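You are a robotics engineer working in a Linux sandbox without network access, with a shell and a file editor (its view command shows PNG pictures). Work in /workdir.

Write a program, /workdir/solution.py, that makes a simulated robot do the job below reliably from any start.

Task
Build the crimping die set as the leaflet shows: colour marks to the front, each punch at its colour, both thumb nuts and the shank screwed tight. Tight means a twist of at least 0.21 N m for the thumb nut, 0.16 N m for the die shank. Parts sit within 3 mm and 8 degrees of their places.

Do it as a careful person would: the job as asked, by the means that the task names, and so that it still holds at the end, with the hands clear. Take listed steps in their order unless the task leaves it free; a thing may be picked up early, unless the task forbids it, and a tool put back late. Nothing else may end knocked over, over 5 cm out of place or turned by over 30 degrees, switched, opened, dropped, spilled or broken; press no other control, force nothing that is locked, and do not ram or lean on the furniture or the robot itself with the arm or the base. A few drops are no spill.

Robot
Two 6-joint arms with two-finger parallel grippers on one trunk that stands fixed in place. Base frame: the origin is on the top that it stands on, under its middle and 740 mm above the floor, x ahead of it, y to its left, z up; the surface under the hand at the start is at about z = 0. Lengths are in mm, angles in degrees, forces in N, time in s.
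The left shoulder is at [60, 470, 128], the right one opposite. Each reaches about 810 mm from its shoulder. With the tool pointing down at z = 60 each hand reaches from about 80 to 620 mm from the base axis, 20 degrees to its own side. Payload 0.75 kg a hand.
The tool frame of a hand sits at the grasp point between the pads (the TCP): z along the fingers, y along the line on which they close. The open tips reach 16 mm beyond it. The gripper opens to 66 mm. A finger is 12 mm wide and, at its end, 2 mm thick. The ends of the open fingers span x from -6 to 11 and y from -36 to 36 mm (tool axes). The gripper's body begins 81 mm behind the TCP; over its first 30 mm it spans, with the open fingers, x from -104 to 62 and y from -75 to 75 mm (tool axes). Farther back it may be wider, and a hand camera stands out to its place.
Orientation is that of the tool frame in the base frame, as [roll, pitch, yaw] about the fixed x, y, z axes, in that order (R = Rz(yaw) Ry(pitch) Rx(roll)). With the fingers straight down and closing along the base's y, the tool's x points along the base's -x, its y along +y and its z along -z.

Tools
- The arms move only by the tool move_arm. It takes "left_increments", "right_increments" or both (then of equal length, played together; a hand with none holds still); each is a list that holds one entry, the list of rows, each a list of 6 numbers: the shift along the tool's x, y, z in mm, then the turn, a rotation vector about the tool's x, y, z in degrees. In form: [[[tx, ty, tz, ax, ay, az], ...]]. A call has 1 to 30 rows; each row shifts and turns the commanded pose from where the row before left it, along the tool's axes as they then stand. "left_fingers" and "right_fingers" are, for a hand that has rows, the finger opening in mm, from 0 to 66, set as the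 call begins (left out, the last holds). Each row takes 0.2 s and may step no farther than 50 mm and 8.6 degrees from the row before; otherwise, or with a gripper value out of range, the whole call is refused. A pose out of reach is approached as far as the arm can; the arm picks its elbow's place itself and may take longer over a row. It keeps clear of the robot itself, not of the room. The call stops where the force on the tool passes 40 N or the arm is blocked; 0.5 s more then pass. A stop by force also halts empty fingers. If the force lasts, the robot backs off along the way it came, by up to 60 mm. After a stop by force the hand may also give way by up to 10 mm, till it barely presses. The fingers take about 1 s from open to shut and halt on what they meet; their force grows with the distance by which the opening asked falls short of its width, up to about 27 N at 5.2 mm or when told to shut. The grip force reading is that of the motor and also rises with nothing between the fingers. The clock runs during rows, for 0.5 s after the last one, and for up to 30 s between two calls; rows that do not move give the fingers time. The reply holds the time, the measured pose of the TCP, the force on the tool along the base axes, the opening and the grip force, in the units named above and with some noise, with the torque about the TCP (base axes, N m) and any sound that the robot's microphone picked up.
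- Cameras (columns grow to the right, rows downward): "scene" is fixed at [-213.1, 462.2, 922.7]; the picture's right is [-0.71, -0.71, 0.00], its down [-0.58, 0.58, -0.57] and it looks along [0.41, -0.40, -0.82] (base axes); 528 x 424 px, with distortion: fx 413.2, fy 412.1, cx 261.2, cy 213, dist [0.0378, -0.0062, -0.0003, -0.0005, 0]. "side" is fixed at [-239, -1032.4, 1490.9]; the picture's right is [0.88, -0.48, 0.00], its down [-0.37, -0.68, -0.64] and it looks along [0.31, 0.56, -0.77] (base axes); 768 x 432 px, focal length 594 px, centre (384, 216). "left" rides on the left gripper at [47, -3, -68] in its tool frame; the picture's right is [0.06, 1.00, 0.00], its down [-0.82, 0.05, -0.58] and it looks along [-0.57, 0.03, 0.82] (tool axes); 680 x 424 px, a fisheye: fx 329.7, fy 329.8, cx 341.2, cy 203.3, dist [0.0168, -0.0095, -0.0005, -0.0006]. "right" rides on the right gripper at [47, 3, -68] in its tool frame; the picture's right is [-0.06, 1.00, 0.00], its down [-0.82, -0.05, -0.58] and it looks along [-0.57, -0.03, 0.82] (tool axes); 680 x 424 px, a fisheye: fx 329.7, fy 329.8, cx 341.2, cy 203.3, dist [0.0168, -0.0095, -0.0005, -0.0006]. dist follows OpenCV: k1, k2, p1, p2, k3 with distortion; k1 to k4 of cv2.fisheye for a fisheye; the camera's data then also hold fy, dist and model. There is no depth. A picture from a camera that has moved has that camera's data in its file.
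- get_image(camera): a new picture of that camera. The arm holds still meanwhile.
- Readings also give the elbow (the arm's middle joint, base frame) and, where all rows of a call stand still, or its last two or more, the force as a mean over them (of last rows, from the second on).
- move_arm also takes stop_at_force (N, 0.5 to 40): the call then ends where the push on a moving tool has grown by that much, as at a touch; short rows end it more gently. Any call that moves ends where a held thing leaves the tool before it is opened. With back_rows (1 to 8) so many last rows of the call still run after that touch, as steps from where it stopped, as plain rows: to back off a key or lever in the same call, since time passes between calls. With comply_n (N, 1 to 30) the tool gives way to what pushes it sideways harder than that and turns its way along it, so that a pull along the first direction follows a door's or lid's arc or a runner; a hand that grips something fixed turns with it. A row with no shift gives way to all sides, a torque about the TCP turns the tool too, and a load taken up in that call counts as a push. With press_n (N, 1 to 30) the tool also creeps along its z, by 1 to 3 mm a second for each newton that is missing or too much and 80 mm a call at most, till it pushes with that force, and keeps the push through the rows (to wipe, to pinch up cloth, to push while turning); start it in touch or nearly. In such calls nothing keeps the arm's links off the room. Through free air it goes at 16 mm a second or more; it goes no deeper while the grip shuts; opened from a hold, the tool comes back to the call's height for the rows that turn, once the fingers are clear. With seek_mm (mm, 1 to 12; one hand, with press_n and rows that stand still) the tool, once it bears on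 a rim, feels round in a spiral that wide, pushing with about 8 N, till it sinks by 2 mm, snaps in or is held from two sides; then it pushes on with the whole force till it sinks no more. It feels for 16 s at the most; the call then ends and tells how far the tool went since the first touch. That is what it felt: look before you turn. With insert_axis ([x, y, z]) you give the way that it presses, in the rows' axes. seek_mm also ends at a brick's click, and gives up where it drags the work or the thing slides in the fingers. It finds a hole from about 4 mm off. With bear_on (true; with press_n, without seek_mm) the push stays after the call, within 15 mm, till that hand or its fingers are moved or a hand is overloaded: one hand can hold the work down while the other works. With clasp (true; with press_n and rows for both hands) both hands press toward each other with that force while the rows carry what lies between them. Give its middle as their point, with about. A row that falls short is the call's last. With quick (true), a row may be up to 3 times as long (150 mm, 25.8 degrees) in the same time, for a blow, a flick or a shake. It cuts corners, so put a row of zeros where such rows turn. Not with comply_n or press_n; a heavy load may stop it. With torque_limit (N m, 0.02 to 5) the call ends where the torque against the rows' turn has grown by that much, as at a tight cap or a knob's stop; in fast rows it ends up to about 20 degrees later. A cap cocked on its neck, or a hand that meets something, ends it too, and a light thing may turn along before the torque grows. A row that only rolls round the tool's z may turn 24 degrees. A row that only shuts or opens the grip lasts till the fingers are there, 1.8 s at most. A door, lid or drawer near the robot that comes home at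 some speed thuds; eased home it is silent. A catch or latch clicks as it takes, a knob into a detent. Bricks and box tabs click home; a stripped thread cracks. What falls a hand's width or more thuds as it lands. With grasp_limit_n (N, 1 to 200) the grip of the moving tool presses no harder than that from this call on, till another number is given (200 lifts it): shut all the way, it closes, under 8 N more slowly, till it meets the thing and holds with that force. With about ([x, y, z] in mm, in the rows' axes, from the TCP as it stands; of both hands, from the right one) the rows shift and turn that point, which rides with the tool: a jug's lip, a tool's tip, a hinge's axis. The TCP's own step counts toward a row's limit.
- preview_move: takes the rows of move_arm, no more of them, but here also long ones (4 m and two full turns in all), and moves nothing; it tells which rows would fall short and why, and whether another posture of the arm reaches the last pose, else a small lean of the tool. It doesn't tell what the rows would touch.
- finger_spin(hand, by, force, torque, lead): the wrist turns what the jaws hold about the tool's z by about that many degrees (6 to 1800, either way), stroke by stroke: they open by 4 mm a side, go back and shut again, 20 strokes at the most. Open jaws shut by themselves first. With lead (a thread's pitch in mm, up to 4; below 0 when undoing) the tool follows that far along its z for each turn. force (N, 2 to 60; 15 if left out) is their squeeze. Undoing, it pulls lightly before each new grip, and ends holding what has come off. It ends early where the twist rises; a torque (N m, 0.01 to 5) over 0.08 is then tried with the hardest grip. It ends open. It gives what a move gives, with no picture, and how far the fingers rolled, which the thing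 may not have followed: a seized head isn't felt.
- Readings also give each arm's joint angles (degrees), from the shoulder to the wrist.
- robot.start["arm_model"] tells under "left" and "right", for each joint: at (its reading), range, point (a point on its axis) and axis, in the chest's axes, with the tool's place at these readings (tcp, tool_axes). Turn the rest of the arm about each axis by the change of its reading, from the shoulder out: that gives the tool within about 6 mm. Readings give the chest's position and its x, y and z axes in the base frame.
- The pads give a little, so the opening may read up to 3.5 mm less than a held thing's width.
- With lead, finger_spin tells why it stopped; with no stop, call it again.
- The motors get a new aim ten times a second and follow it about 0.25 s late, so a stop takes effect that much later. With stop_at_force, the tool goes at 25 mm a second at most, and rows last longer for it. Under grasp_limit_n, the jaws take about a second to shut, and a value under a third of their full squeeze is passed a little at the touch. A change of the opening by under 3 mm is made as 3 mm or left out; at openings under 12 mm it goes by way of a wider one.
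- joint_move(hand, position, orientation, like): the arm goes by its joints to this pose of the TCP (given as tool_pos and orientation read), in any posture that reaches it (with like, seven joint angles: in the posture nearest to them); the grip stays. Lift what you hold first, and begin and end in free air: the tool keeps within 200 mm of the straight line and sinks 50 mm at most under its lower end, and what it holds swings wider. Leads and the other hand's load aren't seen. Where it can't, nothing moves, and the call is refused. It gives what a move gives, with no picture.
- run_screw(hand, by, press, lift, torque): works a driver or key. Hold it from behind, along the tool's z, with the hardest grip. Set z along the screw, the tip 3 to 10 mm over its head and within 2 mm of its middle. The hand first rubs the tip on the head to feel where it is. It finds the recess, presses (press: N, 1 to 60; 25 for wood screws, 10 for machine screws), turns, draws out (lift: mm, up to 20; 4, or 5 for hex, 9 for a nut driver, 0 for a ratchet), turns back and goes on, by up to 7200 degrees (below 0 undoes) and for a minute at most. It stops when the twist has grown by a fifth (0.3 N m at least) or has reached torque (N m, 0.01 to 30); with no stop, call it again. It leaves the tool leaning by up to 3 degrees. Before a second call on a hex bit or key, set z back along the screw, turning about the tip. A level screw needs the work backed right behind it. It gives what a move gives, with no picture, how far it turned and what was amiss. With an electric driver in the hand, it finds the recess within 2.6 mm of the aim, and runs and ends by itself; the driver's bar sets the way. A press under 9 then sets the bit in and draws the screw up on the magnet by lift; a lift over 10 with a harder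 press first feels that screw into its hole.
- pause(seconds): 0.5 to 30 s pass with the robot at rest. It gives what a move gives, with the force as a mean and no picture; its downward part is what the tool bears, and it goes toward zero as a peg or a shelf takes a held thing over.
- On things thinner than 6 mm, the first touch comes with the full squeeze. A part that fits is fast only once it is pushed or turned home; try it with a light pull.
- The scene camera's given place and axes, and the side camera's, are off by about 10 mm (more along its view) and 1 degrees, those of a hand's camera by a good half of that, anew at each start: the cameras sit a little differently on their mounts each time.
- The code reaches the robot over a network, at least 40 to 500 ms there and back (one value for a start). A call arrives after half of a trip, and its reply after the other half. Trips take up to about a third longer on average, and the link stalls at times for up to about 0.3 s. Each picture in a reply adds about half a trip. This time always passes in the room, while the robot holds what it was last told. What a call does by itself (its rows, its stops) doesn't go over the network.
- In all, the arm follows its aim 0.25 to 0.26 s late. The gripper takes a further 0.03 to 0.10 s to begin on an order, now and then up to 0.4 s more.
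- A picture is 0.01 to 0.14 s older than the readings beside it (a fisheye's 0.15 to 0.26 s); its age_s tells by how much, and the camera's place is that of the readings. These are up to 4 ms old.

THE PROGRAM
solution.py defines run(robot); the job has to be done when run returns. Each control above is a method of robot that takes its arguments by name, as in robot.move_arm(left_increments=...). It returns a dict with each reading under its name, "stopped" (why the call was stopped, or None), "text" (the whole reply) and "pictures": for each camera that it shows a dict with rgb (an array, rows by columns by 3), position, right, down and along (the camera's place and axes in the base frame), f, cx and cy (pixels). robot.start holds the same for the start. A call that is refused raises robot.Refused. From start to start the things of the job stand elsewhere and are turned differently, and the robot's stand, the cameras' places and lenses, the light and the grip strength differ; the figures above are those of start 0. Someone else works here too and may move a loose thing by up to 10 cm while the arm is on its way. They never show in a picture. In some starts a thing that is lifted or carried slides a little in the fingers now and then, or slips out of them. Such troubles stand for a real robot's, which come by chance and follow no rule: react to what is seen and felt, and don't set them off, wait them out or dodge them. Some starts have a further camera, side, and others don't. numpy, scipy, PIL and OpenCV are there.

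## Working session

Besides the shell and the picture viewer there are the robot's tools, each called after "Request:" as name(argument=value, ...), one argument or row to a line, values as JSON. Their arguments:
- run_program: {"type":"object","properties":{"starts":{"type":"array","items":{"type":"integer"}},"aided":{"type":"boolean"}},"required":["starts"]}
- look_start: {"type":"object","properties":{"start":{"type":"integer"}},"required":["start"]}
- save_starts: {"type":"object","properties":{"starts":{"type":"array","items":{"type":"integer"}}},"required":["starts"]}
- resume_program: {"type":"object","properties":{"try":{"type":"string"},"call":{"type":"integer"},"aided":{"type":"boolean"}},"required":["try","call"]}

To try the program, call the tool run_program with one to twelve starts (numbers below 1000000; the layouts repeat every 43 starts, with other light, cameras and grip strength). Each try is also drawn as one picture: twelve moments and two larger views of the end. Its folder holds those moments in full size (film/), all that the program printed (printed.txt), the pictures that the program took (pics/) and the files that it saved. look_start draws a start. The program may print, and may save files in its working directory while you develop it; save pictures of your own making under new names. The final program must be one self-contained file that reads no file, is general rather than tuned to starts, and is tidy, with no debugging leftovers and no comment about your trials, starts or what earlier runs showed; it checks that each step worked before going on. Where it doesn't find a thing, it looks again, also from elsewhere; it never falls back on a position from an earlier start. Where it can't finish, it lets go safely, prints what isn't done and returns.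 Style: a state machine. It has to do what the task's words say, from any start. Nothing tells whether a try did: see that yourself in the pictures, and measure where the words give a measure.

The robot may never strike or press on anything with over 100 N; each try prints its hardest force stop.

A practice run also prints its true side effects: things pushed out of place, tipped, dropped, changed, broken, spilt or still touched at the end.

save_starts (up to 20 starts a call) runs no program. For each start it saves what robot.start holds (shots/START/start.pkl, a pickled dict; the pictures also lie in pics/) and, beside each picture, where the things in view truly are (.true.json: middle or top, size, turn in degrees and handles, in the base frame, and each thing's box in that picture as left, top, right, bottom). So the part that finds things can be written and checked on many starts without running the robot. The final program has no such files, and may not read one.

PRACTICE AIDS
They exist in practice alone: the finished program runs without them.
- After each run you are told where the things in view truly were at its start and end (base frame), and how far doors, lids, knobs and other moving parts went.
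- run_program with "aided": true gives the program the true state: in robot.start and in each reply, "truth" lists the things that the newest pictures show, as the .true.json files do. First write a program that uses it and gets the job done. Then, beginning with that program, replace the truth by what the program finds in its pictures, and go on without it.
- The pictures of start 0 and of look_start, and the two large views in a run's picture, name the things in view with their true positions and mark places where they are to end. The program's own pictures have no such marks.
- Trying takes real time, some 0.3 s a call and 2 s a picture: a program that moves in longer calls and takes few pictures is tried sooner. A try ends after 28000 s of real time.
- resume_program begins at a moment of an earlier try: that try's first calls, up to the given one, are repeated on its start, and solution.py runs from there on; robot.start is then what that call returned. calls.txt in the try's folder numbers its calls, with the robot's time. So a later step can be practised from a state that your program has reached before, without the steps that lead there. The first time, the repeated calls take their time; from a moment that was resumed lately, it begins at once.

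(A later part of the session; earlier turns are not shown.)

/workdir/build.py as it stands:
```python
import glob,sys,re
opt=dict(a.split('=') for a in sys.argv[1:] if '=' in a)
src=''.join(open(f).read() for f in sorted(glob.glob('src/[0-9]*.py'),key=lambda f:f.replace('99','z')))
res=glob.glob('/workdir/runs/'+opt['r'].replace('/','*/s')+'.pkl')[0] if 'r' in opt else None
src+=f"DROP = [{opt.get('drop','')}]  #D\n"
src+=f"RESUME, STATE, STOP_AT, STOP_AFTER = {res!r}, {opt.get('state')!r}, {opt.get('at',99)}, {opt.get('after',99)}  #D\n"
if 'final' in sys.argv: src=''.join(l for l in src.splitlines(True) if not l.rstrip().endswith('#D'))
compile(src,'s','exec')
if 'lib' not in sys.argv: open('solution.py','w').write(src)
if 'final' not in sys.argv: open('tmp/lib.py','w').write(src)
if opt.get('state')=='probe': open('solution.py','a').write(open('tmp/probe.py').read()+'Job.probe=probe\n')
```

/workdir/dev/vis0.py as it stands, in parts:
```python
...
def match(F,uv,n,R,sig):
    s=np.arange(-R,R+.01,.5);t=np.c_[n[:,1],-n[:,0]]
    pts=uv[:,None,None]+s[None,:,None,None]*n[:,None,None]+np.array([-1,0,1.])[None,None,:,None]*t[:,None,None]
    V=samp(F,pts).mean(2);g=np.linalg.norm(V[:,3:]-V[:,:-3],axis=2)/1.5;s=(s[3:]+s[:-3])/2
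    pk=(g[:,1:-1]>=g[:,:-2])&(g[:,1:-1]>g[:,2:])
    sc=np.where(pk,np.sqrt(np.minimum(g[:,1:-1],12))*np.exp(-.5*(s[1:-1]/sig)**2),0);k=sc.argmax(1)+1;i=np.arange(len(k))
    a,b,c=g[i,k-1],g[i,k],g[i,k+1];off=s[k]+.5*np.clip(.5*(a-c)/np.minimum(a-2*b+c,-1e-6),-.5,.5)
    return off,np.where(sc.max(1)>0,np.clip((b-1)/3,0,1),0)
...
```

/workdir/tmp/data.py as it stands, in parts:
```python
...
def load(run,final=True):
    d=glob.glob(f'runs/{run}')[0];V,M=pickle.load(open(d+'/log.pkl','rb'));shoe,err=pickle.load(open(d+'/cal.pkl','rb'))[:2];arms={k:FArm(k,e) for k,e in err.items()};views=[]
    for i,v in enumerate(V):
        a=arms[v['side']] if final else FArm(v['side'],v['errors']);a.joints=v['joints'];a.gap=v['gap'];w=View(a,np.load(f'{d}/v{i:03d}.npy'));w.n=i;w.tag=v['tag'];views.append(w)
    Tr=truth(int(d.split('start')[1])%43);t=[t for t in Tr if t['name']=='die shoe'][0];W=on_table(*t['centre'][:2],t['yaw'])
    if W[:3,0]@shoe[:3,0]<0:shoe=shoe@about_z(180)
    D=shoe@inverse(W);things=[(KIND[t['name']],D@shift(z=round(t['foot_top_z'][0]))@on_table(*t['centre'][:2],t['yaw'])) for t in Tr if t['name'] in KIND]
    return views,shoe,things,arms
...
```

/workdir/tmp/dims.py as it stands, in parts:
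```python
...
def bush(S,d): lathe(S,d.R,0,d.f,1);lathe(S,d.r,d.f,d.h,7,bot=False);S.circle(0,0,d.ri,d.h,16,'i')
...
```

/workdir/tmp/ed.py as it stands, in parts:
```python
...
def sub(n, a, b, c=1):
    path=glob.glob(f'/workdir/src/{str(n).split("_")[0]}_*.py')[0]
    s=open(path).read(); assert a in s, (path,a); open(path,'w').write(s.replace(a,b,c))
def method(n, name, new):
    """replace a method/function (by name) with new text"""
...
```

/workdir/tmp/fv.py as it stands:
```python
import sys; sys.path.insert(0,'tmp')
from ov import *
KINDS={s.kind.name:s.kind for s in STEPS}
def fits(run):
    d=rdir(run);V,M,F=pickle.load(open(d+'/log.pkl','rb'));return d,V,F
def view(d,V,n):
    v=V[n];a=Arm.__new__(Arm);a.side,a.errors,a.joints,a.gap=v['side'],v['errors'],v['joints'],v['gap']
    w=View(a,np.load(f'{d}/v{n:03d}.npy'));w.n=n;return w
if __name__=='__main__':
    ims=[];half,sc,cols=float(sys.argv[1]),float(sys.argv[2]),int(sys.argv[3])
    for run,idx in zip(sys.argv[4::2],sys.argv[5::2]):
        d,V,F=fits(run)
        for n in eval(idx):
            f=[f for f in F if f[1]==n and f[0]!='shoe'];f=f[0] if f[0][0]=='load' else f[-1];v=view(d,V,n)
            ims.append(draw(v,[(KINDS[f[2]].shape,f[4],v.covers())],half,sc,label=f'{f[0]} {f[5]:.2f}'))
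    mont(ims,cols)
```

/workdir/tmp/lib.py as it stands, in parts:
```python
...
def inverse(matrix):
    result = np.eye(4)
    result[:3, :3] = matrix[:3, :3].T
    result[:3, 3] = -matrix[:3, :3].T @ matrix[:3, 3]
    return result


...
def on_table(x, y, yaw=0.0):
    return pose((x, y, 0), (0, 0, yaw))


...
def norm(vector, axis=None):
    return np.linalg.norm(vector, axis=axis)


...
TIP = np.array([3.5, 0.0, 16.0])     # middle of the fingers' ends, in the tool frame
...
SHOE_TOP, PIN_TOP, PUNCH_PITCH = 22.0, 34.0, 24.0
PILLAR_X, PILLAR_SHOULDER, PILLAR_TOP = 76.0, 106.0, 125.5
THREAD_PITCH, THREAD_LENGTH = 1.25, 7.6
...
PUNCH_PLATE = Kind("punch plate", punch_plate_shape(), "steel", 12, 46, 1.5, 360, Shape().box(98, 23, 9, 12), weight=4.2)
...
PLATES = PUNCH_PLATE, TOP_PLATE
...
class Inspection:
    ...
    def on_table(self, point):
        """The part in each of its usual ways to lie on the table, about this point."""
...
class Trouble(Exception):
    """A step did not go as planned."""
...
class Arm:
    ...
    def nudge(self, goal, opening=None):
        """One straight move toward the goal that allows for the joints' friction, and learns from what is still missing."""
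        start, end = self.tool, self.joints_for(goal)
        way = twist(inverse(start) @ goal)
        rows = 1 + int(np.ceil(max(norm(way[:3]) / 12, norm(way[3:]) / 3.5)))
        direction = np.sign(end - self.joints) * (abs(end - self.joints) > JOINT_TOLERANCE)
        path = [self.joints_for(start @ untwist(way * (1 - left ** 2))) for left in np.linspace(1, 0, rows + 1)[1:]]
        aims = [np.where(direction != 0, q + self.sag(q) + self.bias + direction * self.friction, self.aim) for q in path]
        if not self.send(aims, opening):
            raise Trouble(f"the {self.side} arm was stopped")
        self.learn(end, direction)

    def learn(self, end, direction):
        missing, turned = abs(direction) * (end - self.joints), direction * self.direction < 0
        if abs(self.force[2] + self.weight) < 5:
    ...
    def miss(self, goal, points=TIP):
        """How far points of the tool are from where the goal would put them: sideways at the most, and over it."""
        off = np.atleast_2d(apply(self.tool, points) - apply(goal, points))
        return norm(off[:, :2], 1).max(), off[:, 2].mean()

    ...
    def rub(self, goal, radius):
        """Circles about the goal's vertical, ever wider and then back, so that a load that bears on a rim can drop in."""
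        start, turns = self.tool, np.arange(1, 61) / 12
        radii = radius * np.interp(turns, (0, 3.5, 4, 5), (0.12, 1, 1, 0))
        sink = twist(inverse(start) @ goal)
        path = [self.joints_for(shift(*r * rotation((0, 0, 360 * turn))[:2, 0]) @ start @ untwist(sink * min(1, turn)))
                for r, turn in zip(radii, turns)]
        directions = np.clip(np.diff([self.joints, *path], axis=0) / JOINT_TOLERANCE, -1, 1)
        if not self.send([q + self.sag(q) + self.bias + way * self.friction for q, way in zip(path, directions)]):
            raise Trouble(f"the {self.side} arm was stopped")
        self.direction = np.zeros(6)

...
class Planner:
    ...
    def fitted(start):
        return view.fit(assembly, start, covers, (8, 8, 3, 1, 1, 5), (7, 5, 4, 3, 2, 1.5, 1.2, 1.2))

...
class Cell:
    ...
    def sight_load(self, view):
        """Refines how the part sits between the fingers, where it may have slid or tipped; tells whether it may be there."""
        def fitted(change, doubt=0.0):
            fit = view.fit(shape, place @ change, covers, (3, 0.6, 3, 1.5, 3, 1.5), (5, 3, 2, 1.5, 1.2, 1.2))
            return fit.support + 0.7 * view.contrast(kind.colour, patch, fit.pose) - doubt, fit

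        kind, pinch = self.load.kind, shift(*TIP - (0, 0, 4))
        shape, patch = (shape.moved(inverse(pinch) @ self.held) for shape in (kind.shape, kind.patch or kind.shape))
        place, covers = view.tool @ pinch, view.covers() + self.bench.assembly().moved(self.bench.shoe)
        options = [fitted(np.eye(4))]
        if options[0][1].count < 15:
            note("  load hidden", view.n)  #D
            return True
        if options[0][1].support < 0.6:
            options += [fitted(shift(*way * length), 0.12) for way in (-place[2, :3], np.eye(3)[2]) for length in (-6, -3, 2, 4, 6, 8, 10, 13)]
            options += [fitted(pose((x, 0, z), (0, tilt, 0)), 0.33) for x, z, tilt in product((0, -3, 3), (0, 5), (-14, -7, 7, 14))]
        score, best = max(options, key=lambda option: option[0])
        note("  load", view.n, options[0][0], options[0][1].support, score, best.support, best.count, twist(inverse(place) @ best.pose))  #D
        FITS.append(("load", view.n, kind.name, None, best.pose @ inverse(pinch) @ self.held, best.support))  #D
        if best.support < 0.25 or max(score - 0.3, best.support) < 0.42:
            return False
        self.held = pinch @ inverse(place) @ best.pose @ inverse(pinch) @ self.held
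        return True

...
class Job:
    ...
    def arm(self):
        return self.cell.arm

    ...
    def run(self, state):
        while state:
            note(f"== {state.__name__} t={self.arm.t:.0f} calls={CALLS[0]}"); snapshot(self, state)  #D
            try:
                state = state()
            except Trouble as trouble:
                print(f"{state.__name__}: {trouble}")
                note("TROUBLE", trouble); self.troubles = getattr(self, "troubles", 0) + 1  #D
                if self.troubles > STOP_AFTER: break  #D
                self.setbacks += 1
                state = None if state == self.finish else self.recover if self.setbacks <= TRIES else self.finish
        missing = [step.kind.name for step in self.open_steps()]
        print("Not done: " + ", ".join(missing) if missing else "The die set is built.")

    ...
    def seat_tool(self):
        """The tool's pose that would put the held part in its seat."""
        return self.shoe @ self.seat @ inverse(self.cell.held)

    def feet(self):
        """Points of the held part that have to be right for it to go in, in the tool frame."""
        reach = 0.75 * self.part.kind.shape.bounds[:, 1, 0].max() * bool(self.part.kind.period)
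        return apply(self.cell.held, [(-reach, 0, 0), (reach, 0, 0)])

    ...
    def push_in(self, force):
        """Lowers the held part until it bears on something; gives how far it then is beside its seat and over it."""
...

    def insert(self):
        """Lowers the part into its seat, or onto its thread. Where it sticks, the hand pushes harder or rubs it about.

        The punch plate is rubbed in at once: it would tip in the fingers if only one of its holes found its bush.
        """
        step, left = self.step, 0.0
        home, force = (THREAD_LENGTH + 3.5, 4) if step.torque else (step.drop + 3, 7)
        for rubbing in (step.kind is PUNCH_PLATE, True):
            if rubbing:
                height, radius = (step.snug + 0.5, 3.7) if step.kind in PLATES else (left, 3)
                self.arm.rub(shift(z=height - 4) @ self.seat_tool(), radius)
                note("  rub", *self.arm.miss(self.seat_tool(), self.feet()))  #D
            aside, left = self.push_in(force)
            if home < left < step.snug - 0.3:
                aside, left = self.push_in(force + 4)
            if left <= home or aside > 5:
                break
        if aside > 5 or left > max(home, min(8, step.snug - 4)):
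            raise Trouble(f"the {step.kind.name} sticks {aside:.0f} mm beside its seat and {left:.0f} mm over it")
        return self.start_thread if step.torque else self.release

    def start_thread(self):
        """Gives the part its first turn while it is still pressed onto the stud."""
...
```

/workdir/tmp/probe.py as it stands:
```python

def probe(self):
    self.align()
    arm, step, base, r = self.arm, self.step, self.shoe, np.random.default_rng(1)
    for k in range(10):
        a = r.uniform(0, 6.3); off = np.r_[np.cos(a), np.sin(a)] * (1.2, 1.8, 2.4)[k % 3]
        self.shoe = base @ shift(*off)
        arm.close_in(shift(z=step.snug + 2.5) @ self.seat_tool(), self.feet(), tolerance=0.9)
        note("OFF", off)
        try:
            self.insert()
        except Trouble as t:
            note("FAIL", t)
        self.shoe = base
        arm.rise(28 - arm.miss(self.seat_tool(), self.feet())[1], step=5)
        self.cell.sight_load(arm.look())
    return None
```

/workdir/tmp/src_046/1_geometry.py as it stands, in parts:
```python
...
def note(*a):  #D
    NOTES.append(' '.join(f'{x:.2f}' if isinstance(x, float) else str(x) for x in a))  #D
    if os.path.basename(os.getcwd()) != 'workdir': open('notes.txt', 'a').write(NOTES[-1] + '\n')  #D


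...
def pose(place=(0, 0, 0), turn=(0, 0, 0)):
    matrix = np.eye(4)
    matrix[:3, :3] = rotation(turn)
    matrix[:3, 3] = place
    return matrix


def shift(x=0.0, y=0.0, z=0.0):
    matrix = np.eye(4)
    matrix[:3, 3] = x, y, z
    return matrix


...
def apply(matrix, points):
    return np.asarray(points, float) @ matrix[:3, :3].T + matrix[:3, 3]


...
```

```bash
cd /workdir && cat src/7_plan.py; cat tmp/ed.py
```

```text
# ---------------------------------------------------------------- choosing arm, grasp and way

HOVER = 55.0            # over a grasp, where the part is looked at
ENTRY_HOVER = 14.0      # over the height at which a part starts to engage
RELAY_COST = 10.0
IN_SIGHT = TIP + np.array([(10, y, -6) for y in (-7, 0, 7)])     # points that the camera should see at work
FITTING_LEANS, CARRYING_LEANS, TURNING_LEANS = (0, 10, -10, 18, 25), (0, 12, -12, 24, -24, 34, 42), (-38, -34, 52, 56)
NEXT_REST = {"lying": "upright", "on end": "upright", "on its side": "on end"}


@dataclass
class Move:
    """One pick and place. grasp is the tool's pose in the part's frame; target the part's pose at the end."""
    arm: Arm
    grasp: np.ndarray
    target: np.ndarray
    cost: float
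    rest: Rest = None       # how it will lie on the table; None if it goes to its seat
    place: np.ndarray = None


def cheapest(moves):
    return min((move for move in moves if move), key=lambda move: move.cost, default=None)


def any_move(_, relays=3):
    """Stands in for moves that are not planned yet."""
    return Move(None, None, None, relays * RELAY_COST)


def spans(part, grasp):
    """The part's width between the pads, and the opening with which the fingers come down around it."""
    width = 2 * part.kind.shape.moved(inverse(grasp)).half_width(PAD)
    return width, min(OPEN, width + (10 if part.cramped else 18))


def strain(q):
    """How awkward a posture is for careful work."""
    stretched, straight, flat_wrist = (45 - q[2]) / 12, (30 - q[2]) / 3, (35 - q[4]) / 15
    near_limit, past_mast = (14 - joint_room(q)) / 7, (abs(q[0]) - 84) / 2 * (q[2] < 105)
    return np.square(np.maximum([stretched, straight, flat_wrist, near_limit, past_mast, abs(q[5]) / 140], 0)).sum()


class Planner:
    """Plans the next move of one part among the things on the bench."""

    def __init__(self, arms, bench, part, step, refused, ignored=()):
        self.arms, self.bench, self.part, self.kind, self.step, self.refused = arms, bench, part, part.kind, step, refused
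        self.obstacles = bench.obstacles(part, *ignored)
        self.seat = bench.shoe @ step.seat

    def best_tool(self, arm, tools, cloud, hover, least):
        """Cost and index of the best of these tool poses, each reached straight down from hover above it."""
        ranked = []
        for index, tool in enumerate(tools):
            postures = [arm.joints_for(shift(z=z) @ tool) for z in (0, hover)]
            refused = any(abs(postures - q).max(1).min() < 9 for side, q in self.refused if side == arm.side)
            if min(map(joint_room, postures)) > 1 and not refused:
                ranked.append((max(map(strain, postures)), index))
        best = np.inf, None
        for cost, index in sorted(ranked):
            if cost >= best[0]:
                break
            points = apply(tools[index], cloud)
            if points[:, 2].min() < 1 or points[cloud[:, 2] < -30, 2].min() < 9:
                continue
            space = min(self.obstacles.clearance(points[cloud[:, 2] < limit] + (0, 0, z), 18) for z, limit in ((0, -3), (12, 20), (30, 20), (hover, 20)))
            if space > least and self.obstacles.clearance(points, 5) > 0.8:
                base, mast = ARM_BASES.clearance(points, 60), MAST.clearance(points, 40)
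                cramped = (max(0, 14 - space) / 4) ** 2 + ((60 - base) / 9) ** 2 + 25 * (base < 37) + ((40 - mast) / 10) ** 2
                hidden = self.obstacles.hides(apply(tools[index], arm.mount[:3, 3]), apply(tools[index], IN_SIGHT)).mean()
                best = min(best, (cost + cramped + 9 * hidden, index))
        return best

    def picks(self, arm, part, leans, turning, ends=(0,)):
        """Grasps by which the arm can take the part, at its middle or toward its ends, with their costs."""
        kind, placed = self.kind, shift(z=-part.place[2, 3] * (part.place[2, 3] < 4)) @ part.pose
        spinning = not kind.period and abs(placed[2, 2]) > 0.99
        across = placed[:3, 1] if kind.period or spinning else unit(np.cross(placed[:3, 2], (0, 0, 1)))
        across = across if abs(across[2]) < 0.7 else placed[:3, 2]
        middle = apply(placed, (0, 0, kind.height / 2))
        reach = np.vstack(part.shape.corners) - middle
        for lean, closing, end in product(leans, (across, -across)[:2 - spinning], (0,) if spinning else ends):
            back, tool = unit(np.cross((0, 0, 1), closing)), np.eye(4)
            tool[:3, :3] = np.column_stack([back, closing, np.cross(back, closing)]) @ rotation((0, -lean, 0))
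            ahead = back * (end or np.sign(lean) * (turning and not spinning and abs(lean) > 30))
            along = ahead * np.clip((reach @ ahead).max() - (4 if kind in PUNCHES else 8), 0, 27)
            if part.rest.name == "upright":
                tool[:3, 3] = apply(placed, (0, 0, kind.pinch)) + along - tool[:3, :3] @ (TIP * (not self.step.torque, 1, 1) - (0, 0, abs(lean) / 14))
                tool[2, 3] += max(0, placed[2, 3] + max(1.5, kind.pinch - 1.5) - apply(tool, shut_gripper_cloud())[:, 2].min())
            else:
                tool[:3, 3] = middle + along + (0, 0, max(0, reach[:, 2].max() - 14)) - tool[:3, :3] @ (TIP - (0, 0, 4))
            grasp = inverse(placed) @ tool
            turns = [about_z(angle) for angle in range(0, 360 if spinning else 1, 15)]
            cost, index = self.best_tool(arm, [placed @ turn @ grasp for turn in turns], gripper_cloud(spans(self.part, grasp)[1]), HOVER, 4)
            if index is not None:
                yield cost + 6 * abs(end), turns[index] @ grasp, lean

    def seating(self, arm, grasp):
        """Cost and pose of the best way to hold the part in its seat with this grasp."""
        targets = [self.seat @ about_z(angle) for angle in range(0, 360, self.kind.period or 15)]
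        cloud = gripper_cloud(min(OPEN, spans(self.part, grasp)[0] + 8))
        cost, index = self.best_tool(arm, [shift(z=self.step.drop) @ target @ grasp for target in targets], cloud, self.step.entry + ENTRY_HOVER, 2.5)
        return cost, None if index is None else targets[index]

    def direct(self, part):
        """The best move that takes the part straight to its seat. Only a punch may be turned upright on the way."""
        punch, turning = self.kind in PUNCHES, part.rest.name != "upright"
        if turning and not (punch and part.rest.name == "lying"):
            return None
        leans = TURNING_LEANS if turning else (0,) if self.step.torque else FITTING_LEANS + (33, 42) * punch
        best = None
        for lean, arm in product(leans, self.arms):
            leaning = 0 if turning else (lean / 10) ** 2
            if best is None or leaning < best.cost:
                for cost, grasp, _ in self.picks(arm, part, [lean], turning):
                    seating, target = self.seating(arm, grasp)
                    if target is not None:
                        best = cheapest([best, Move(arm, grasp, target, 0.5 * cost + seating + leaning)])
        return best

    def rejoin(self):
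        """The best move that brings an empty hand around the part on its thread."""
        grasp = shift(z=self.kind.pinch + TIP[2]) @ about_x(180)
        options = [(arm, *self.seating(arm, grasp)) for arm in self.arms]
        return cheapest(Move(arm, grasp, target, cost) for arm, cost, target in options if target is not None)

    def spots(self, rest, arms):
        """Free places on the table for the part, those handiest for the arms first."""
        def far(spot):
            return sum((max(0, abs(norm(spot - SHOULDER[arm.side][:2]) - 360) - 50) / 50) ** 2 for arm in arms) + norm(spot - self.seat[:2, 3]) / 400

        (x0, y0, _), (x1, y1, _) = rest.shape.bounds[:, 0].min(0) - 6, rest.shape.bounds[:, 1].max(0) + 6
        footprint = np.array(list(product(np.arange(x0, x1 + 8, 8), np.arange(y0, y1 + 8, 8), [8])))
        for spot in sorted(np.array(list(product(range(40, 520, 22), range(-440, 441, 22))), float), key=far):
            places = [on_table(*spot, yaw) for yaw in range(0, 360, 30)]
            if self.obstacles.clearance(np.array([[*spot, 8]])) > 30:
                places = [place for place in places if self.bench.is_bare(apply(place, footprint)).all()
                          and self.obstacles.clearance(apply(place, footprint)) > 16]
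                if places:
                    yield places

    def ways(self, rest, grasp):
        """The part's poses, in the frame of this rest, that the grasp can set down from above with the fingers level."""
        kind = self.kind
        spin = about_z(0 if kind.period else np.degrees(np.arctan2(grasp[0, 1], grasp[1, 1])))
        ends = [np.eye(4), about_y(180) @ shift(z=-kind.height)][:1 + kind.reversible]
        ways = [rest.part @ end @ about_z(turn) @ spin for end, turn in product(ends, (0,) if kind.period == 360 else (0, 180))]
        return [way for way in ways if (way @ grasp)[2, 2] < -0.5 and abs((way @ grasp)[2, 1]) < 0.1]

    def picks_toward(self, part, rest):
        """Arms and grasps by which the part can be taken up to be set down in this way."""
        turning = rest is not part.rest
        leans = TURNING_LEANS if turning else CARRYING_LEANS if rest.name == "upright" else (0, 12, -12)
        if part.rest.name == "askew" or (part.cramped and not turning):
            leans = CARRYING_LEANS + TURNING_LEANS
        return [(arm, cost + (not turning) * (lean / 18) ** 2, grasp) for arm in self.arms
                for cost, grasp, lean in self.picks(arm, part, leans, turning, (0, 1, -1) if part.cramped else (0,)) if self.ways(rest, grasp)]

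    def via_table(self, part, rest, then):
        """The best move that sets the part down to lie in this way; then gives the move that would follow."""
        picks = self.picks_toward(part, rest)
        return self.placing(picks, rest, rest is not part.rest, then) if picks else None

    def placing(self, picks, rest, turning, then):
        kind = self.kind
        fitter = min(self.arms, key=lambda arm: norm(self.seat[:2, 3] - SHOULDER[arm.side][:2]))
        carrier = min(picks, key=lambda pick: pick[1])[0]
        alike = not kind.period and rest.name != "lying"
        moves = []
        for places, _ in zip(self.spots(rest, [carrier] if turning else [carrier, fitter]), range(40)):
            for group in [places] if alike else [[place] for place in places]:
                move = cheapest(self.setting(*pick, rest, group) for pick in picks)
                following = move and then(Part(kind, rest, move.place))
                if following:
                    move.cost += RELAY_COST + following.cost
                    moves.append(move)
            if len(moves) >= 5:
                break
        return cheapest(moves)

    def setting(self, arm, cost, grasp, rest, places):
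        """The best move that sets the part down at one of the places with this grasp."""
        options = [(place, place @ way) for place, way in product(places, self.ways(rest, grasp))]
        cloud = gripper_cloud(spans(self.part, grasp)[1])
        placing, index = self.best_tool(arm, [target @ grasp for _, target in options], cloud, HOVER, 6)
        return None if index is None else Move(arm, grasp, options[index][1], 0.5 * (cost + placing), rest, options[index][0])

    def next_rest(self, part):
        name = NEXT_REST.get(part.rest.name, "on end" if self.kind.period else "lying")
        return next((rest for rest in self.kind.rests if rest.name == name), None)

    def onward(self, later):
        """What follows once the part lies like this; None if it could not be taken from there."""
        if later.rest.name == "upright" or self.kind in PUNCHES:
            ready = self.direct(later)
        else:
            ready = self.next_rest(later) and self.picks_toward(later, self.next_rest(later)) and any_move(later)
        return ready or (self.picks_toward(later, later.rest) and any_move(later, 4))

    def turn_over(self, part):
        """A move that brings a part a quarter turn nearer to standing."""
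        rest = self.next_rest(part)
        return rest and self.via_table(part, rest, self.onward)

    def put_down(self, arm, grasp):
        """A move that sets the held part down in any way that its grasp allows, even if the finger tips touch first."""
        moves = (self.placing([(arm, 0, grasp @ shift(z=-slack))], rest, rest.name != "upright", any_move)
                 for slack, rest in product((0, 5), self.kind.table_rests))
        return next((move for move in moves if move), None)

    def put_aside(self, blocked):
        """A move that takes the part away from one that it blocks."""
        rest = self.part.rest if self.part.rest in self.kind.table_rests else self.kind.table_rests[0]
        return self.via_table(self.part, rest, lambda later: apart(later.place, blocked.place) > 130 and any_move(later))

    def plan(self):
        part, direct = self.part, self.direct(self.part)
        if part.rest.name == "askew":
            return next(filter(None, (self.via_table(part, rest, self.onward) for rest in self.kind.table_rests)), None)
        if self.kind in PUNCHES:
            return direct or self.via_table(part, self.kind.table_rests[0], self.direct)
        if part.rest.name != "upright":
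            return self.turn_over(part) or self.via_table(part, part.rest, self.turn_over)
        if direct and direct.cost < RELAY_COST + 2:
            return direct
        return cheapest([direct, self.via_table(part, part.rest, self.direct)])


import glob
def sub(n, a, b, c=1):
    path=glob.glob(f'/workdir/src/{str(n).split("_")[0]}_*.py')[0]
    s=open(path).read(); assert a in s, (path,a); open(path,'w').write(s.replace(a,b,c))
def method(n, name, new):
    """replace a method/function (by name) with new text"""
    import re
    path=glob.glob(f'/workdir/src/{str(n).split("_")[0]}_*.py')[0]; L=open(path).read().split('\n')
    i=next(i for i,l in enumerate(L) if re.match(rf'\s*def {name}\(',l)); ind=len(L[i])-len(L[i].lstrip())
    j=i+1
    while j<len(L) and (not L[j].strip() or len(L[j])-len(L[j].lstrip())>ind): j+=1
    while not L[j-1].strip(): j-=1
    if not new.strip(): j+=1
    open(path,'w').write('\n'.join(L[:i]+(new.strip('\n').split('\n') if new.strip() else [])+L[j:]))
```

```bash
cd /workdir && ls runs | tail -8; cat tmp/t30.py; awk '/^plan punch plate/{p=1} /^plan red/{p=0} p' runs/046*25/notes.txt | grep -v '^  shoe\|^==' | cut -c1-200 | head -70
```

```text
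045_start19
045_start20
046_start16
046_start21
046_start22
046_start23
046_start24
046_start25
import sys,re; sys.path.insert(0,'tmp')
from fv import *
for run in sys.argv[1:]:
    d,V,F=fits(run);t=open(d+'/notes.txt').read()
    o=[]
    for n,v in enumerate(V):
        T={x['name']:x for x in v['truth'] or []}
        p=next((x for k,x in T.items() if 'punch plate' in k),None);s=next((x for k,x in T.items() if 'shoe' in k),None)
        if p and s and 86<p['centre'][2]<122:
            r=apply(inverse(on_table(*s['centre'][:2],s['yaw'])),p['centre'])
            if norm(r[:2])<12: o.append('%d:(%.1f %.1f %.0f y%d t%d)'%(n,r[0],r[1],r[2]-83,p['yaw']-s['yaw'],p['tilt']))
    print(run,*o)
plan punch plate upright [433.5  26.2] right 6.15 None [ 153.8 -133.8   77. ] [ 71.   -6.4 125.5   8.9  42.5 -26.3]
  part 107 punch plate upright 0.67 0.94 152 [ 0.6  0.2  0.7 -0.2 -0.1 -0.1]
   close n1.6/2.6 g0.9/0.7
  part 108 punch plate upright 0.67 0.89 155 [ 0.8  0.7 -0.5 -0.1 -0.  -0.1]
   close g0.7/8.0 g1.4/4.1 g0.2/-2.8
   lower g1.2/4.3:2 g1.2/4.2:3 g0.2/1.7:2 g1.2/-1.3:2
  gap [3.2 6.1 3.4 0.6 0.6 2.4] 45.80 46.00 23.90 [ 0.7  0.3  1.3 -0.1 -0.4 -0.7]
  load 109 1.52 0.84 1.52 0.84 158 [-0.7  0.   0.6 -0.8  0.3  0.9]
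  load 110 1.44 0.82 1.44 0.82 158 [-0.   0.   0.1  0.1  0.  -0. ]
  load 111 1.50 0.85 1.50 0.85 158 [ 0.1  0.  -0.1 -0.1  0.   0. ]
  load 112 1.50 0.85 1.50 0.85 158 [ 0.  -0.   0.  -0.1 -0.   0. ]
   close n1.8/7.9 g1.0/-0.8
   lower n1.5/13.1:-1 g1.0/6.2:0 g0.7/0.2:-0
  load 113 1.52 0.84 1.52 0.84 158 [ 0.1  0.1 -0.3  0.2  0.2  0.1]
   close g0.6/5.0 g0.7/2.1 g0.5/-0.0 n0.5/8.9 g0.5/6.9 g0.6/4.9 g0.6/2.2 n1.2/-0.4 n1.0/9.3 g0.7/7.4 g1.5/4.1 n1.4/1.8 g1.3/1.1 n0.6/9.3 g0.3/7.7 g0.4/3.8 g0.9/2.2 g0.6/-0.4
  rub 3.14 23.64
   lower n2.0/27.2:-2 n1.9/26.7:6
  load 114 1.46 0.86 1.46 0.86 153 [-0.1 -0.1  0.2 -0.1  0.6 -0.4]
  left 2.04 23.54
  rub 3.61 23.39
   lower n3.1/26.4:4
  load 115 1.43 0.86 1.43 0.86 153 [ 0.1 -0.  -0.1 -0.1  1.  -0.1]
  left 2.87 23.42
TROUBLE the punch plate sticks 3 mm beside its seat and 23 mm over it
  load 116 1.45 0.84 1.45 0.84 158 [ 0.   0.  -0.1  0.1 -0.4 -0. ]
  load 117 1.49 0.88 1.49 0.88 158 [0. 0. 0. 0. 0. 0.]
  load 118 1.44 0.85 1.44 0.85 158 [ 0.  0.  0.  0.  0. -0.]
   close n1.2/6.5 g0.1/0.7
   lower g0.2/14.5:0 g0.3/8.2:0 g0.8/0.1:1
  load 119 1.51 0.85 1.51 0.85 155 [ 0.  0. -0.  0. -0.  0.]
   close g1.1/4.5 g0.4/2.4 g0.3/0.7
  rub 3.41 24.48
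   lower n3.2/27.5:4 n2.8/27.4:5
  load 120 1.42 0.86 1.42 0.86 153 [ 0.1 -0.  -0.2 -0.1  0.8 -0.1]
  left 2.71 24.52
  rub 3.34 24.28
   lower n3.3/27.3:3 n2.4/27.1:4 g2.2/27.1:7
  load 121 1.43 0.85 1.43 0.85 153 [ 0.  -0.  -0.2 -0.1  0.7 -0.1]
  left 2.05 24.22
TROUBLE the punch plate sticks 2 mm beside its seat and 24 mm over it
  load 122 1.43 0.84 1.43 0.84 158 [ 0.1  0.  -0.1  0.  -0.1  0. ]
  load 123 1.46 0.85 1.46 0.85 158 [ 0.  0. -0. -0.  0.  0.]
  load 124 1.43 0.85 1.43 0.85 158 [-0. -0.  0. -0.  0. -0.]
   close n0.9/7.5 g1.2/0.0
   lower g0.8/13.7:-0 g0.9/6.8:0 g0.7/-0.2:0
  load 125 1.52 0.85 1.52 0.85 155 [ 0.1  0.1 -0.2  0.1  0.   0.1]
   close g1.3/5.5 g0.4/1.3
  rub 3.58 24.58
   lower n3.0/27.6:2 n2.1/27.3:3 g2.1/27.3:7
  load 126 1.43 0.87 1.43 0.87 153 [-0.1 -0.1  0.1  0.   0.6 -0. ]
  left 2.18 24.24
  rub 3.45 24.40
   lower n2.8/27.3:2 g3.0/27.3:7
  load 127 1.44 0.86 1.44 0.86 154 [ 0.1 -0.  -0.2  0.1  0.8 -0. ]
  left 2.75 24.39
TROUBLE the punch plate sticks 3 mm beside its seat and 24 mm over it
  load 128 1.58 0.90 1.58 0.90 159 [ 0.   0.   0.   0.  -0.1  0. ]
   lower n0.4/60.1:-1 g1.8/54.0:-0 g1.7/47.1:-0 g1.0/38.9:-1 g0.6/32.8:-0 g0.5/27.0:-1 g0.5/19.7:-1 g0.4/12.5:0 g0.2/9.5:0 g0.7/6.9:0 g0.3/6.0:5
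plan punch plate upright [ 304. -132.] right 0.14 None [ 153.  -133.3   77. ] [ 74.5   4.1 111.3   1.   63.2 -17.9]
  part 129 punch plate upright 0.83 0.96 156 [-0.4  1.6  1.8  0.3 -0.2 -0.1]
   close n0.4/5.0 g0.9/0.2
  part 130 punch plate upright 0.84 0.86 156 [ 0.3  0.1 -0.7 -0.1 -0.1  0. ]
   close g0.8/5.5 g0.7/2.2 g0.2/-0.8
   lower g0.7/8.4:2 g0.8/1.4:2 g0.2/-0.6:1
  gap [2.3 5.7 3.9 0.4 1.  2.5] 45.80 46.00 23.70 [0.8 0.2 1.4 0.2 0.2 0. ]
  load 131 1.45 0.79 1.45 0.79 156 [-0.2  0.1 -0.2 -0.5 -0.3  0. ]
  load 132 1.31 0.74 1.31 0.74 156 [ 0.1 -0.  -0.1 -0.3  0.  -0. ]
  load 133 1.43 0.77 1.43 0.77 156 [-0.   0.  -0.   0.2  0.   0. ]
  load 134 1.41 0.75 1.41 0.75 156 [ 0.  -0.   0.  -0.3 -0.  -0. ]
   close n3.5/8.7 n1.6/1.3 n0.7/4.6 g0.6/0.9
```

```bash
cd /workdir && python - <<'E'
import glob,re,collections
import numpy as np
R=collections.defaultdict(list)
for f in sorted(glob.glob('runs/04[2-6]*/notes.txt')):
    kind=None;state=None
    for l in open(f):
        if l.startswith('plan'): kind=' '.join(re.match(r'plan (.*?) (upright|lying|on |askew|upside)',l).group(1).split()[-1:])
        if l.startswith('=='): state=l.split()[1]
        m=re.match(r'  load (\d+) (\S+) (\S+) (\S+) (\S+) (\d+) \[(.*)\]',l)
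        if m:
            tw=np.array(m.group(7).split(),float)
            R[kind,state].append((int(m.group(6)),float(m.group(5)),float(m.group(3)),tw,f[5:16],m.group(1)))
        if l.startswith('  load hidden'): R[kind,state].append((0,0,0,np.zeros(6),f[5:16],''))
for k,v in sorted(R.items()):
    c=np.array([x[0] for x in v])
    print(k,len(v),'hidden',(c==0).sum(),'count pct',np.percentile(c[c>0],[0,5,25,50]).round() if (c>0).any() else '', 'big',[(x[4][2:],x[5],x[0],x[1],x[3][[0,2,4]].tolist()) for x in v if abs(x[3][4])>5 or np.abs(x[3][:3]).max()>5][:5])
E
```

```text
Traceback (most recent call last):
  File "<stdin>", line 14, in <module>
TypeError: '<' not supported between instances of 'NoneType' and 'str'
```

```bash
cd /workdir && python - <<'E'
import glob,re,collections
import numpy as np
R=collections.defaultdict(list)
for f in sorted(glob.glob('runs/04[2-6]*/notes.txt')):
    kind='';state=''
    for l in open(f):
        if l.startswith('plan'): kind=' '.join(re.match(r'plan (.*?) (upright|lying|on |askew|upside)',l).group(1).split()[-1:])
        if l.startswith('=='): state=l.split()[1]
        m=re.match(r'  load (\d+) (\S+) (\S+) (\S+) (\S+) (\d+) \[(.*)\]',l)
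        if m:
            tw=np.array(m.group(7).split(),float)
            R[kind,state].append((int(m.group(6)),float(m.group(5)),float(m.group(3)),tw,f[5:16],m.group(1)))
        if l.startswith('  load hidden'): R[kind,state].append((0,0,0,np.zeros(6),f[5:16],''))
for k,v in sorted(R.items()):
    c=np.array([x[0] for x in v])
    if k[0]=='punch' or k[1]=='insert': print(k,len(v),'hidden',(c==0).sum(),'count pct',np.percentile(c[c>0],[0,5,25,50]).round() if (c>0).any() else '', 'big',[(x[4][2:],x[5],x[0],x[1],x[3][[0,2,4]].tolist()) for x in v if abs(x[3][4])>5 or np.abs(x[3][:3]).max()>5][:6])
E
```

```text
('anvil', 'insert') 25 hidden 0 count pct [71. 72. 85. 96.] big []
('bush', 'insert') 40 hidden 0 count pct [46. 50. 55. 58.] big []
('guide', 'insert') 36 hidden 0 count pct [56. 61. 67. 71.] big []
('nut', 'insert') 33 hidden 0 count pct [39. 40. 42. 43.] big []
('plate', 'insert') 50 hidden 0 count pct [ 80.  82.  88. 129.] big [('2_start11', '115', 137, 0.71, [-0.7, -1.0, -9.4]), ('2_start14', '132', 133, 0.74, [0.2, 0.3, 8.2]), ('6_start22', '114', 127, 0.76, [0.1, -0.2, 6.7]), ('6_start22', '116', 128, 0.85, [0.2, -0.0, 8.3])]
('post', 'insert') 36 hidden 0 count pct [24. 27. 28. 29.] big []
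('punch', 'align') 94 hidden 0 count pct [20. 23. 28. 30.] big []
('punch', 'insert') 48 hidden 9 count pct [15. 15. 16. 18.] big [('6_start23', '123', 15, 0.87, [-2.2, 2.4, -12.7])]
('punch', 'lift') 45 hidden 0 count pct [20. 21. 28. 29.] big []
('shank', 'insert') 15 hidden 0 count pct [71. 71. 71. 72.] big []
('spring', 'insert') 39 hidden 0 count pct [42. 49. 52. 58.] big []
```

```bash
cd /workdir/tmp && cat > e.py <<'E'
from ed import *
method(9,'insert','''
    def insert(self):
        """Lowers the part into its seat, or onto its thread. Where it sticks, the hand pushes harder or rubs it about.

        The punch plate is rubbed in at once: it would tip in the fingers if only one of its holes found its bush.
        """
        step, left, drift = self.step, 0.0, np.zeros(2)
        home, force = (THREAD_LENGTH + 3.5, 4) if step.torque else (step.drop + 3, 7)
        for rubbing in (step.kind is PUNCH_PLATE, True, True):
            if rubbing:
                height, radius = (step.snug + 0.5, 3.7) if step.kind in PLATES else (left, 3)
                drift = np.clip(self.arm.rub(shift(*-drift, height - 4) @ self.seat_tool(), radius), -3.5, 3.5)
                note("  rub", *self.arm.miss(self.seat_tool(), self.feet()), drift)  #D
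            aside, left = self.push_in(force)
            if home < left < step.snug - 0.3:
                aside, left = self.push_in(force + 4)
            if left <= home or aside > 5:
                break
        if aside > 5 or left > max(home, min(8, step.snug - 4)):
            raise Trouble(f"the {step.kind.name} sticks {aside:.0f} mm beside its seat and {left:.0f} mm over it")
        return self.start_thread if step.torque else self.release
''')
sub(5,'''        """Circles about the goal's vertical, ever wider and then back, so that a load that bears on a rim can drop in."""''',
'''        """Circles about the goal's vertical, ever wider and then back, so that a load that bears on a rim can drop in.

        Pressing down bends the arm sideways as well; gives how far the tool ends beside that vertical.
        """''')
sub(5,'''            raise Trouble(f"the {self.side} arm was stopped")
        self.direction = np.zeros(6)

    def note_sighting''','''            raise Trouble(f"the {self.side} arm was stopped")
        self.direction = np.zeros(6)
        return (apply(self.tool, TIP) - apply(goal, TIP))[:2]

    def note_sighting''')
sub(8,'''            options += [fitted(pose((x, 0, z), (0, tilt, 0)), 0.33) for x, z, tilt in product((0, -3, 3), (0, 5), (-14, -7, 7, 14))]
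''','''            tilts = (-14, -7, 7, 14) if options[0][1].count >= 20 else ()
            options += [fitted(pose((x, 0, z), (0, tilt, 0)), 0.33) for x, z, tilt in product((0, -3, 3), (0, 5), tilts)]
''')
sub(9,'''            except Trouble as trouble:
                print''','''            except Exception as trouble:        # whatever went wrong, the hands are to end safe and clear
                if not isinstance(trouble, Trouble): note("TROUBLE CRASH", __import__("traceback").format_exc())  #D
                print''')
E
python e.py && cd .. && grep -n "def shift" -A4 src/1_geometry.py && ls runs/046_start25/s*.pkl | sed 's/.*\/s//; s/.pkl//' | sort -n | tr '\n' ' ' | cut -c1-10; grep -n '^== ' runs/046_start25/notes.txt | sed -n '/insert/p' | sed -n 9,14p;  grep -n '^plan punch plate' runs/046_start25/notes.txt; grep -n '^plan punch plate' -A40 runs/046_start22/notes.txt | grep '==\|TROUB'
```

```text
45:def shift(x=0.0, y=0.0, z=0.0):
46-    matrix = np.eye(4)
47-    matrix[:3, 3] = x, y, z
48-    return matrix
49-
0 69 76 81
354:== insert t=742 calls=607
385:== insert t=809 calls=673
406:== insert t=861 calls=704
427:== insert t=914 calls=736
464:== insert t=1008 calls=805
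499:== insert t=1086 calls=863
364:plan punch plate upright [433.5  26.2] right 6.15 None [ 153.8 -133.8   77. ] [ 71.   -6.4 125.5   8.9  42.5 -26.3]
443:plan punch plate upright [ 304. -132.] right 0.14 None [ 153.  -133.3   77. ] [ 74.5   4.1 111.3   1.   63.2 -17.9]
372-== approach t=831 calls=602
377-== grasp t=844 calls=610
380-== lift t=850 calls=614
382-== align t=852 calls=617
392-== insert t=880 calls=637
407-TROUBLE the punch plate sticks 2 mm beside its seat and 13 mm over it
408-== recover t=923 calls=656
409-== align t=934 calls=665
```

```bash
cd /workdir && python build.py after=3 at=10 r=046_start25/673
```

```text
(no output)
```

Request:
resume_program(
  try="046_start25",
  call=673,
  aided=true,
)

```text
start 25: the program ran to its end; ended at 848 s after 18 calls; force stops 0; side effects: none; picture: runs/047_start25/film.png
truly, at the start (base frame, mm): die shoe middle [158.0, -134.0, 63.0], turned -91.0 degrees; anvil middle [416.0, -148.0, 12.0], turned -153.0 degrees; strip guide middle [348.0, -4.0, 10.0], turned -60.0 degrees; stop post middle [451.0, 351.0, 20.0], turned -91.0 degrees; die spring middle [252.0, 324.0, 25.0], turned 178.0 degrees; guide bush middle [207.0, 40.0, 14.0], turned -33.0 degrees; strip guide middle [270.0, -193.0, 10.0], turned 146.0 degrees; stop post middle [108.0, 175.0, 20.0], turned -33.0 degrees; die spring middle [378.0, 210.0, 25.0], turned -81.0 degrees; guide bush middle [265.0, 240.0, 14.0], turned -37.0 degrees; punch plate middle [439.0, 25.0, 6.0], turned -84.0 degrees; wire punch middle [258.0, -344.0, 26.0], turned -111.0 degrees; sleeve punch middle [288.0, -266.0, 26.0], turned -111.0 degrees; trim punch middle [273.0, -305.0, 26.0], turned -111.0 degrees; top plate middle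 [442.0, -333.0, 11.0], turned 85.0 degrees; thumb nut middle [376.0, -320.0, 8.0], turned -65.0 degrees
truly, at the end (base frame, mm): die shoe middle [158.0, -134.0, 63.0], turned -91.0 degrees; anvil middle [158.0, -134.0, 34.0], turned -91.0 degrees; strip guide middle [120.0, -133.0, 32.0], turned -91.0 degrees; stop post middle [157.0, -182.0, 42.0], turned 167.0 degrees; die spring middle [159.0, -58.0, 47.0], turned 149.0 degrees; guide bush middle [159.0, -57.0, 86.0], turned -40.0 degrees; strip guide middle [196.0, -134.0, 32.0], turned -90.0 degrees; stop post middle [158.0, -86.0, 42.0], turned -47.0 degrees; die spring middle [157.0, -209.0, 47.0], turned -46.0 degrees; guide bush middle [157.0, -209.0, 86.0], turned -98.0 degrees; punch plate middle [158.0, -132.0, 83.0], turned -90.0 degrees; wire punch middle [258.0, -344.0, 26.0], turned -111.0 degrees; sleeve punch middle [288.0, -266.0, 26.0], turned -111.0 degrees; trim punch middle [273.0, -305.0, 26.0], turned -111.0 degrees; top plate middle [442.0, -333.0, 11.0], turned 85.0 degrees; thumb nut middle [376.0, -320.0, 8.0], turned -65.0 degrees
Not done: red punch, yellow punch, green punch, top plate, thumb nut, thumb nut, shank
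```

```bash
cd /workdir && cut -c1-160 runs/047_start25/notes.txt | head -24; python tmp/t30.py 047_start25
```

```text
== insert t=809 calls=673
  rub 3.24 23.64 [-0.3  3.2]
   lower n1.9/27.0:-2 n1.5/26.5:7
  load 0 1.45 0.86 1.45 0.86 153 [-0.1 -0.1  0.2 -0.1  0.5 -0.4]
  left 1.64 23.34
  rub 2.49 18.35 [-1.5  1.1]
   lower n1.4/14.3:-1 g1.3/6.9:0 g1.1/5.0:0 g1.2/4.1:8
  load 1 1.46 0.87 1.46 0.87 136 [ 0.1  0.  -0.1 -0.1  0.6 -0. ]
  left 1.25 1.20
== release t=842 calls=685
== verify t=848 calls=690
  shoe 2 0.78 163 [-0.4  0.  -0.3 -0.  -0.  -0. ]
  seated 2 punch plate 0.87 132 [ 0.  -0.6  2.  -0.8 -0. ]
== next_step t=848 calls=691
== choose t=848 calls=691
047_start25 0:(-3.0 -0.1 23 y1 t1)
```

```bash
cd /workdir && ls runs/046_start25 | grep -v '^[sv][0-9]' ; cat > tmp/t32.py <<'E'
import sys,glob,pickle; sys.path.insert(0,'tmp')
from fv import *
S={'anvil':[(0,0)],'strip guide':[(0,38),(0,-38)],'stop post':[(48,0),(-48,0)],'die spring':[(PILLAR_X,0),(-PILLAR_X,0)],'guide bush':[(PILLAR_X,0),(-PILLAR_X,0)],'punch plate':[(0,0)],'top plate':[(0,0)],'thumb nut':[(PILLAR_X,0),(-PILLAR_X,0)],'shank':[(0,0)],'punch':[(0,0),(PUNCH_PITCH,0),(-PUNCH_PITCH,0)]}
for d in sorted(sum((glob.glob('runs/'+p+'*') for p in sys.argv[1:]),[])):
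    V=pickle.load(open(d+'/log.pkl','rb'))[0]; T={}
    for v in V:
        tr=v['truth'] or []
        s=next((x for x in tr if 'shoe' in x['name']),None)
        if s:
            for x in tr:
                T[x['name']]=apply(inverse(on_table(*s['centre'][:2],s['yaw'])),x['centre'])
    o=[]
    for n,r in T.items():
        k=next((k for k in S if k in n),None)
        if k:
            e=min(norm(r[:2]-p) for p in S[k])
            if e>1.6: o.append('%s %.1f'%(n,e))
    print(d[5:],len(T),o)
E
python tmp/t32.py 042 045 046
```

```text
cal.pkl
calls.txt
film
film.png
log.pkl
notes.txt
pics
printed.txt
solution.py
042_start10 12 []
042_start11 12 ['punch plate 2.2', 'sleeve punch 2.2', 'trim punch 2.9']
042_start12 12 ['wire punch 1.7']
042_start13 12 []
042_start14 12 ['punch plate 6.4', 'wire punch 202.2', 'sleeve punch 181.4', 'trim punch 188.1', 'top plate 174.9', 'thumb nut 131.7']
042_start15 12 ['punch plate 115.7', 'wire punch 383.1', 'sleeve punch 302.1', 'trim punch 342.9', 'top plate 230.7', 'thumb nut 355.3']
045_start14 12 []
045_start16 12 ['punch plate 277.1', 'wire punch 202.4', 'sleeve punch 118.9', 'trim punch 161.0', 'top plate 239.9', 'thumb nut 142.8']
045_start17 12 []
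045_start18 12 ['punch plate 2.2', 'wire punch 2.4', 'trim punch 2.0']
045_start19 12 ['wire punch 1.6', 'sleeve punch 2.0']
045_start20 12 []
046_start16 12 ['punch plate 2.0', 'wire punch 2.0', 'trim punch 2.0']
046_start21 12 []
046_start22 12 ['trim punch 1.7']
046_start23 12 ['punch plate 2.0', 'wire punch 3.1', 'sleeve punch 2.2', 'trim punch 3.1']
046_start24 12 []
046_start25 12 ['strip guide 1.7']
```

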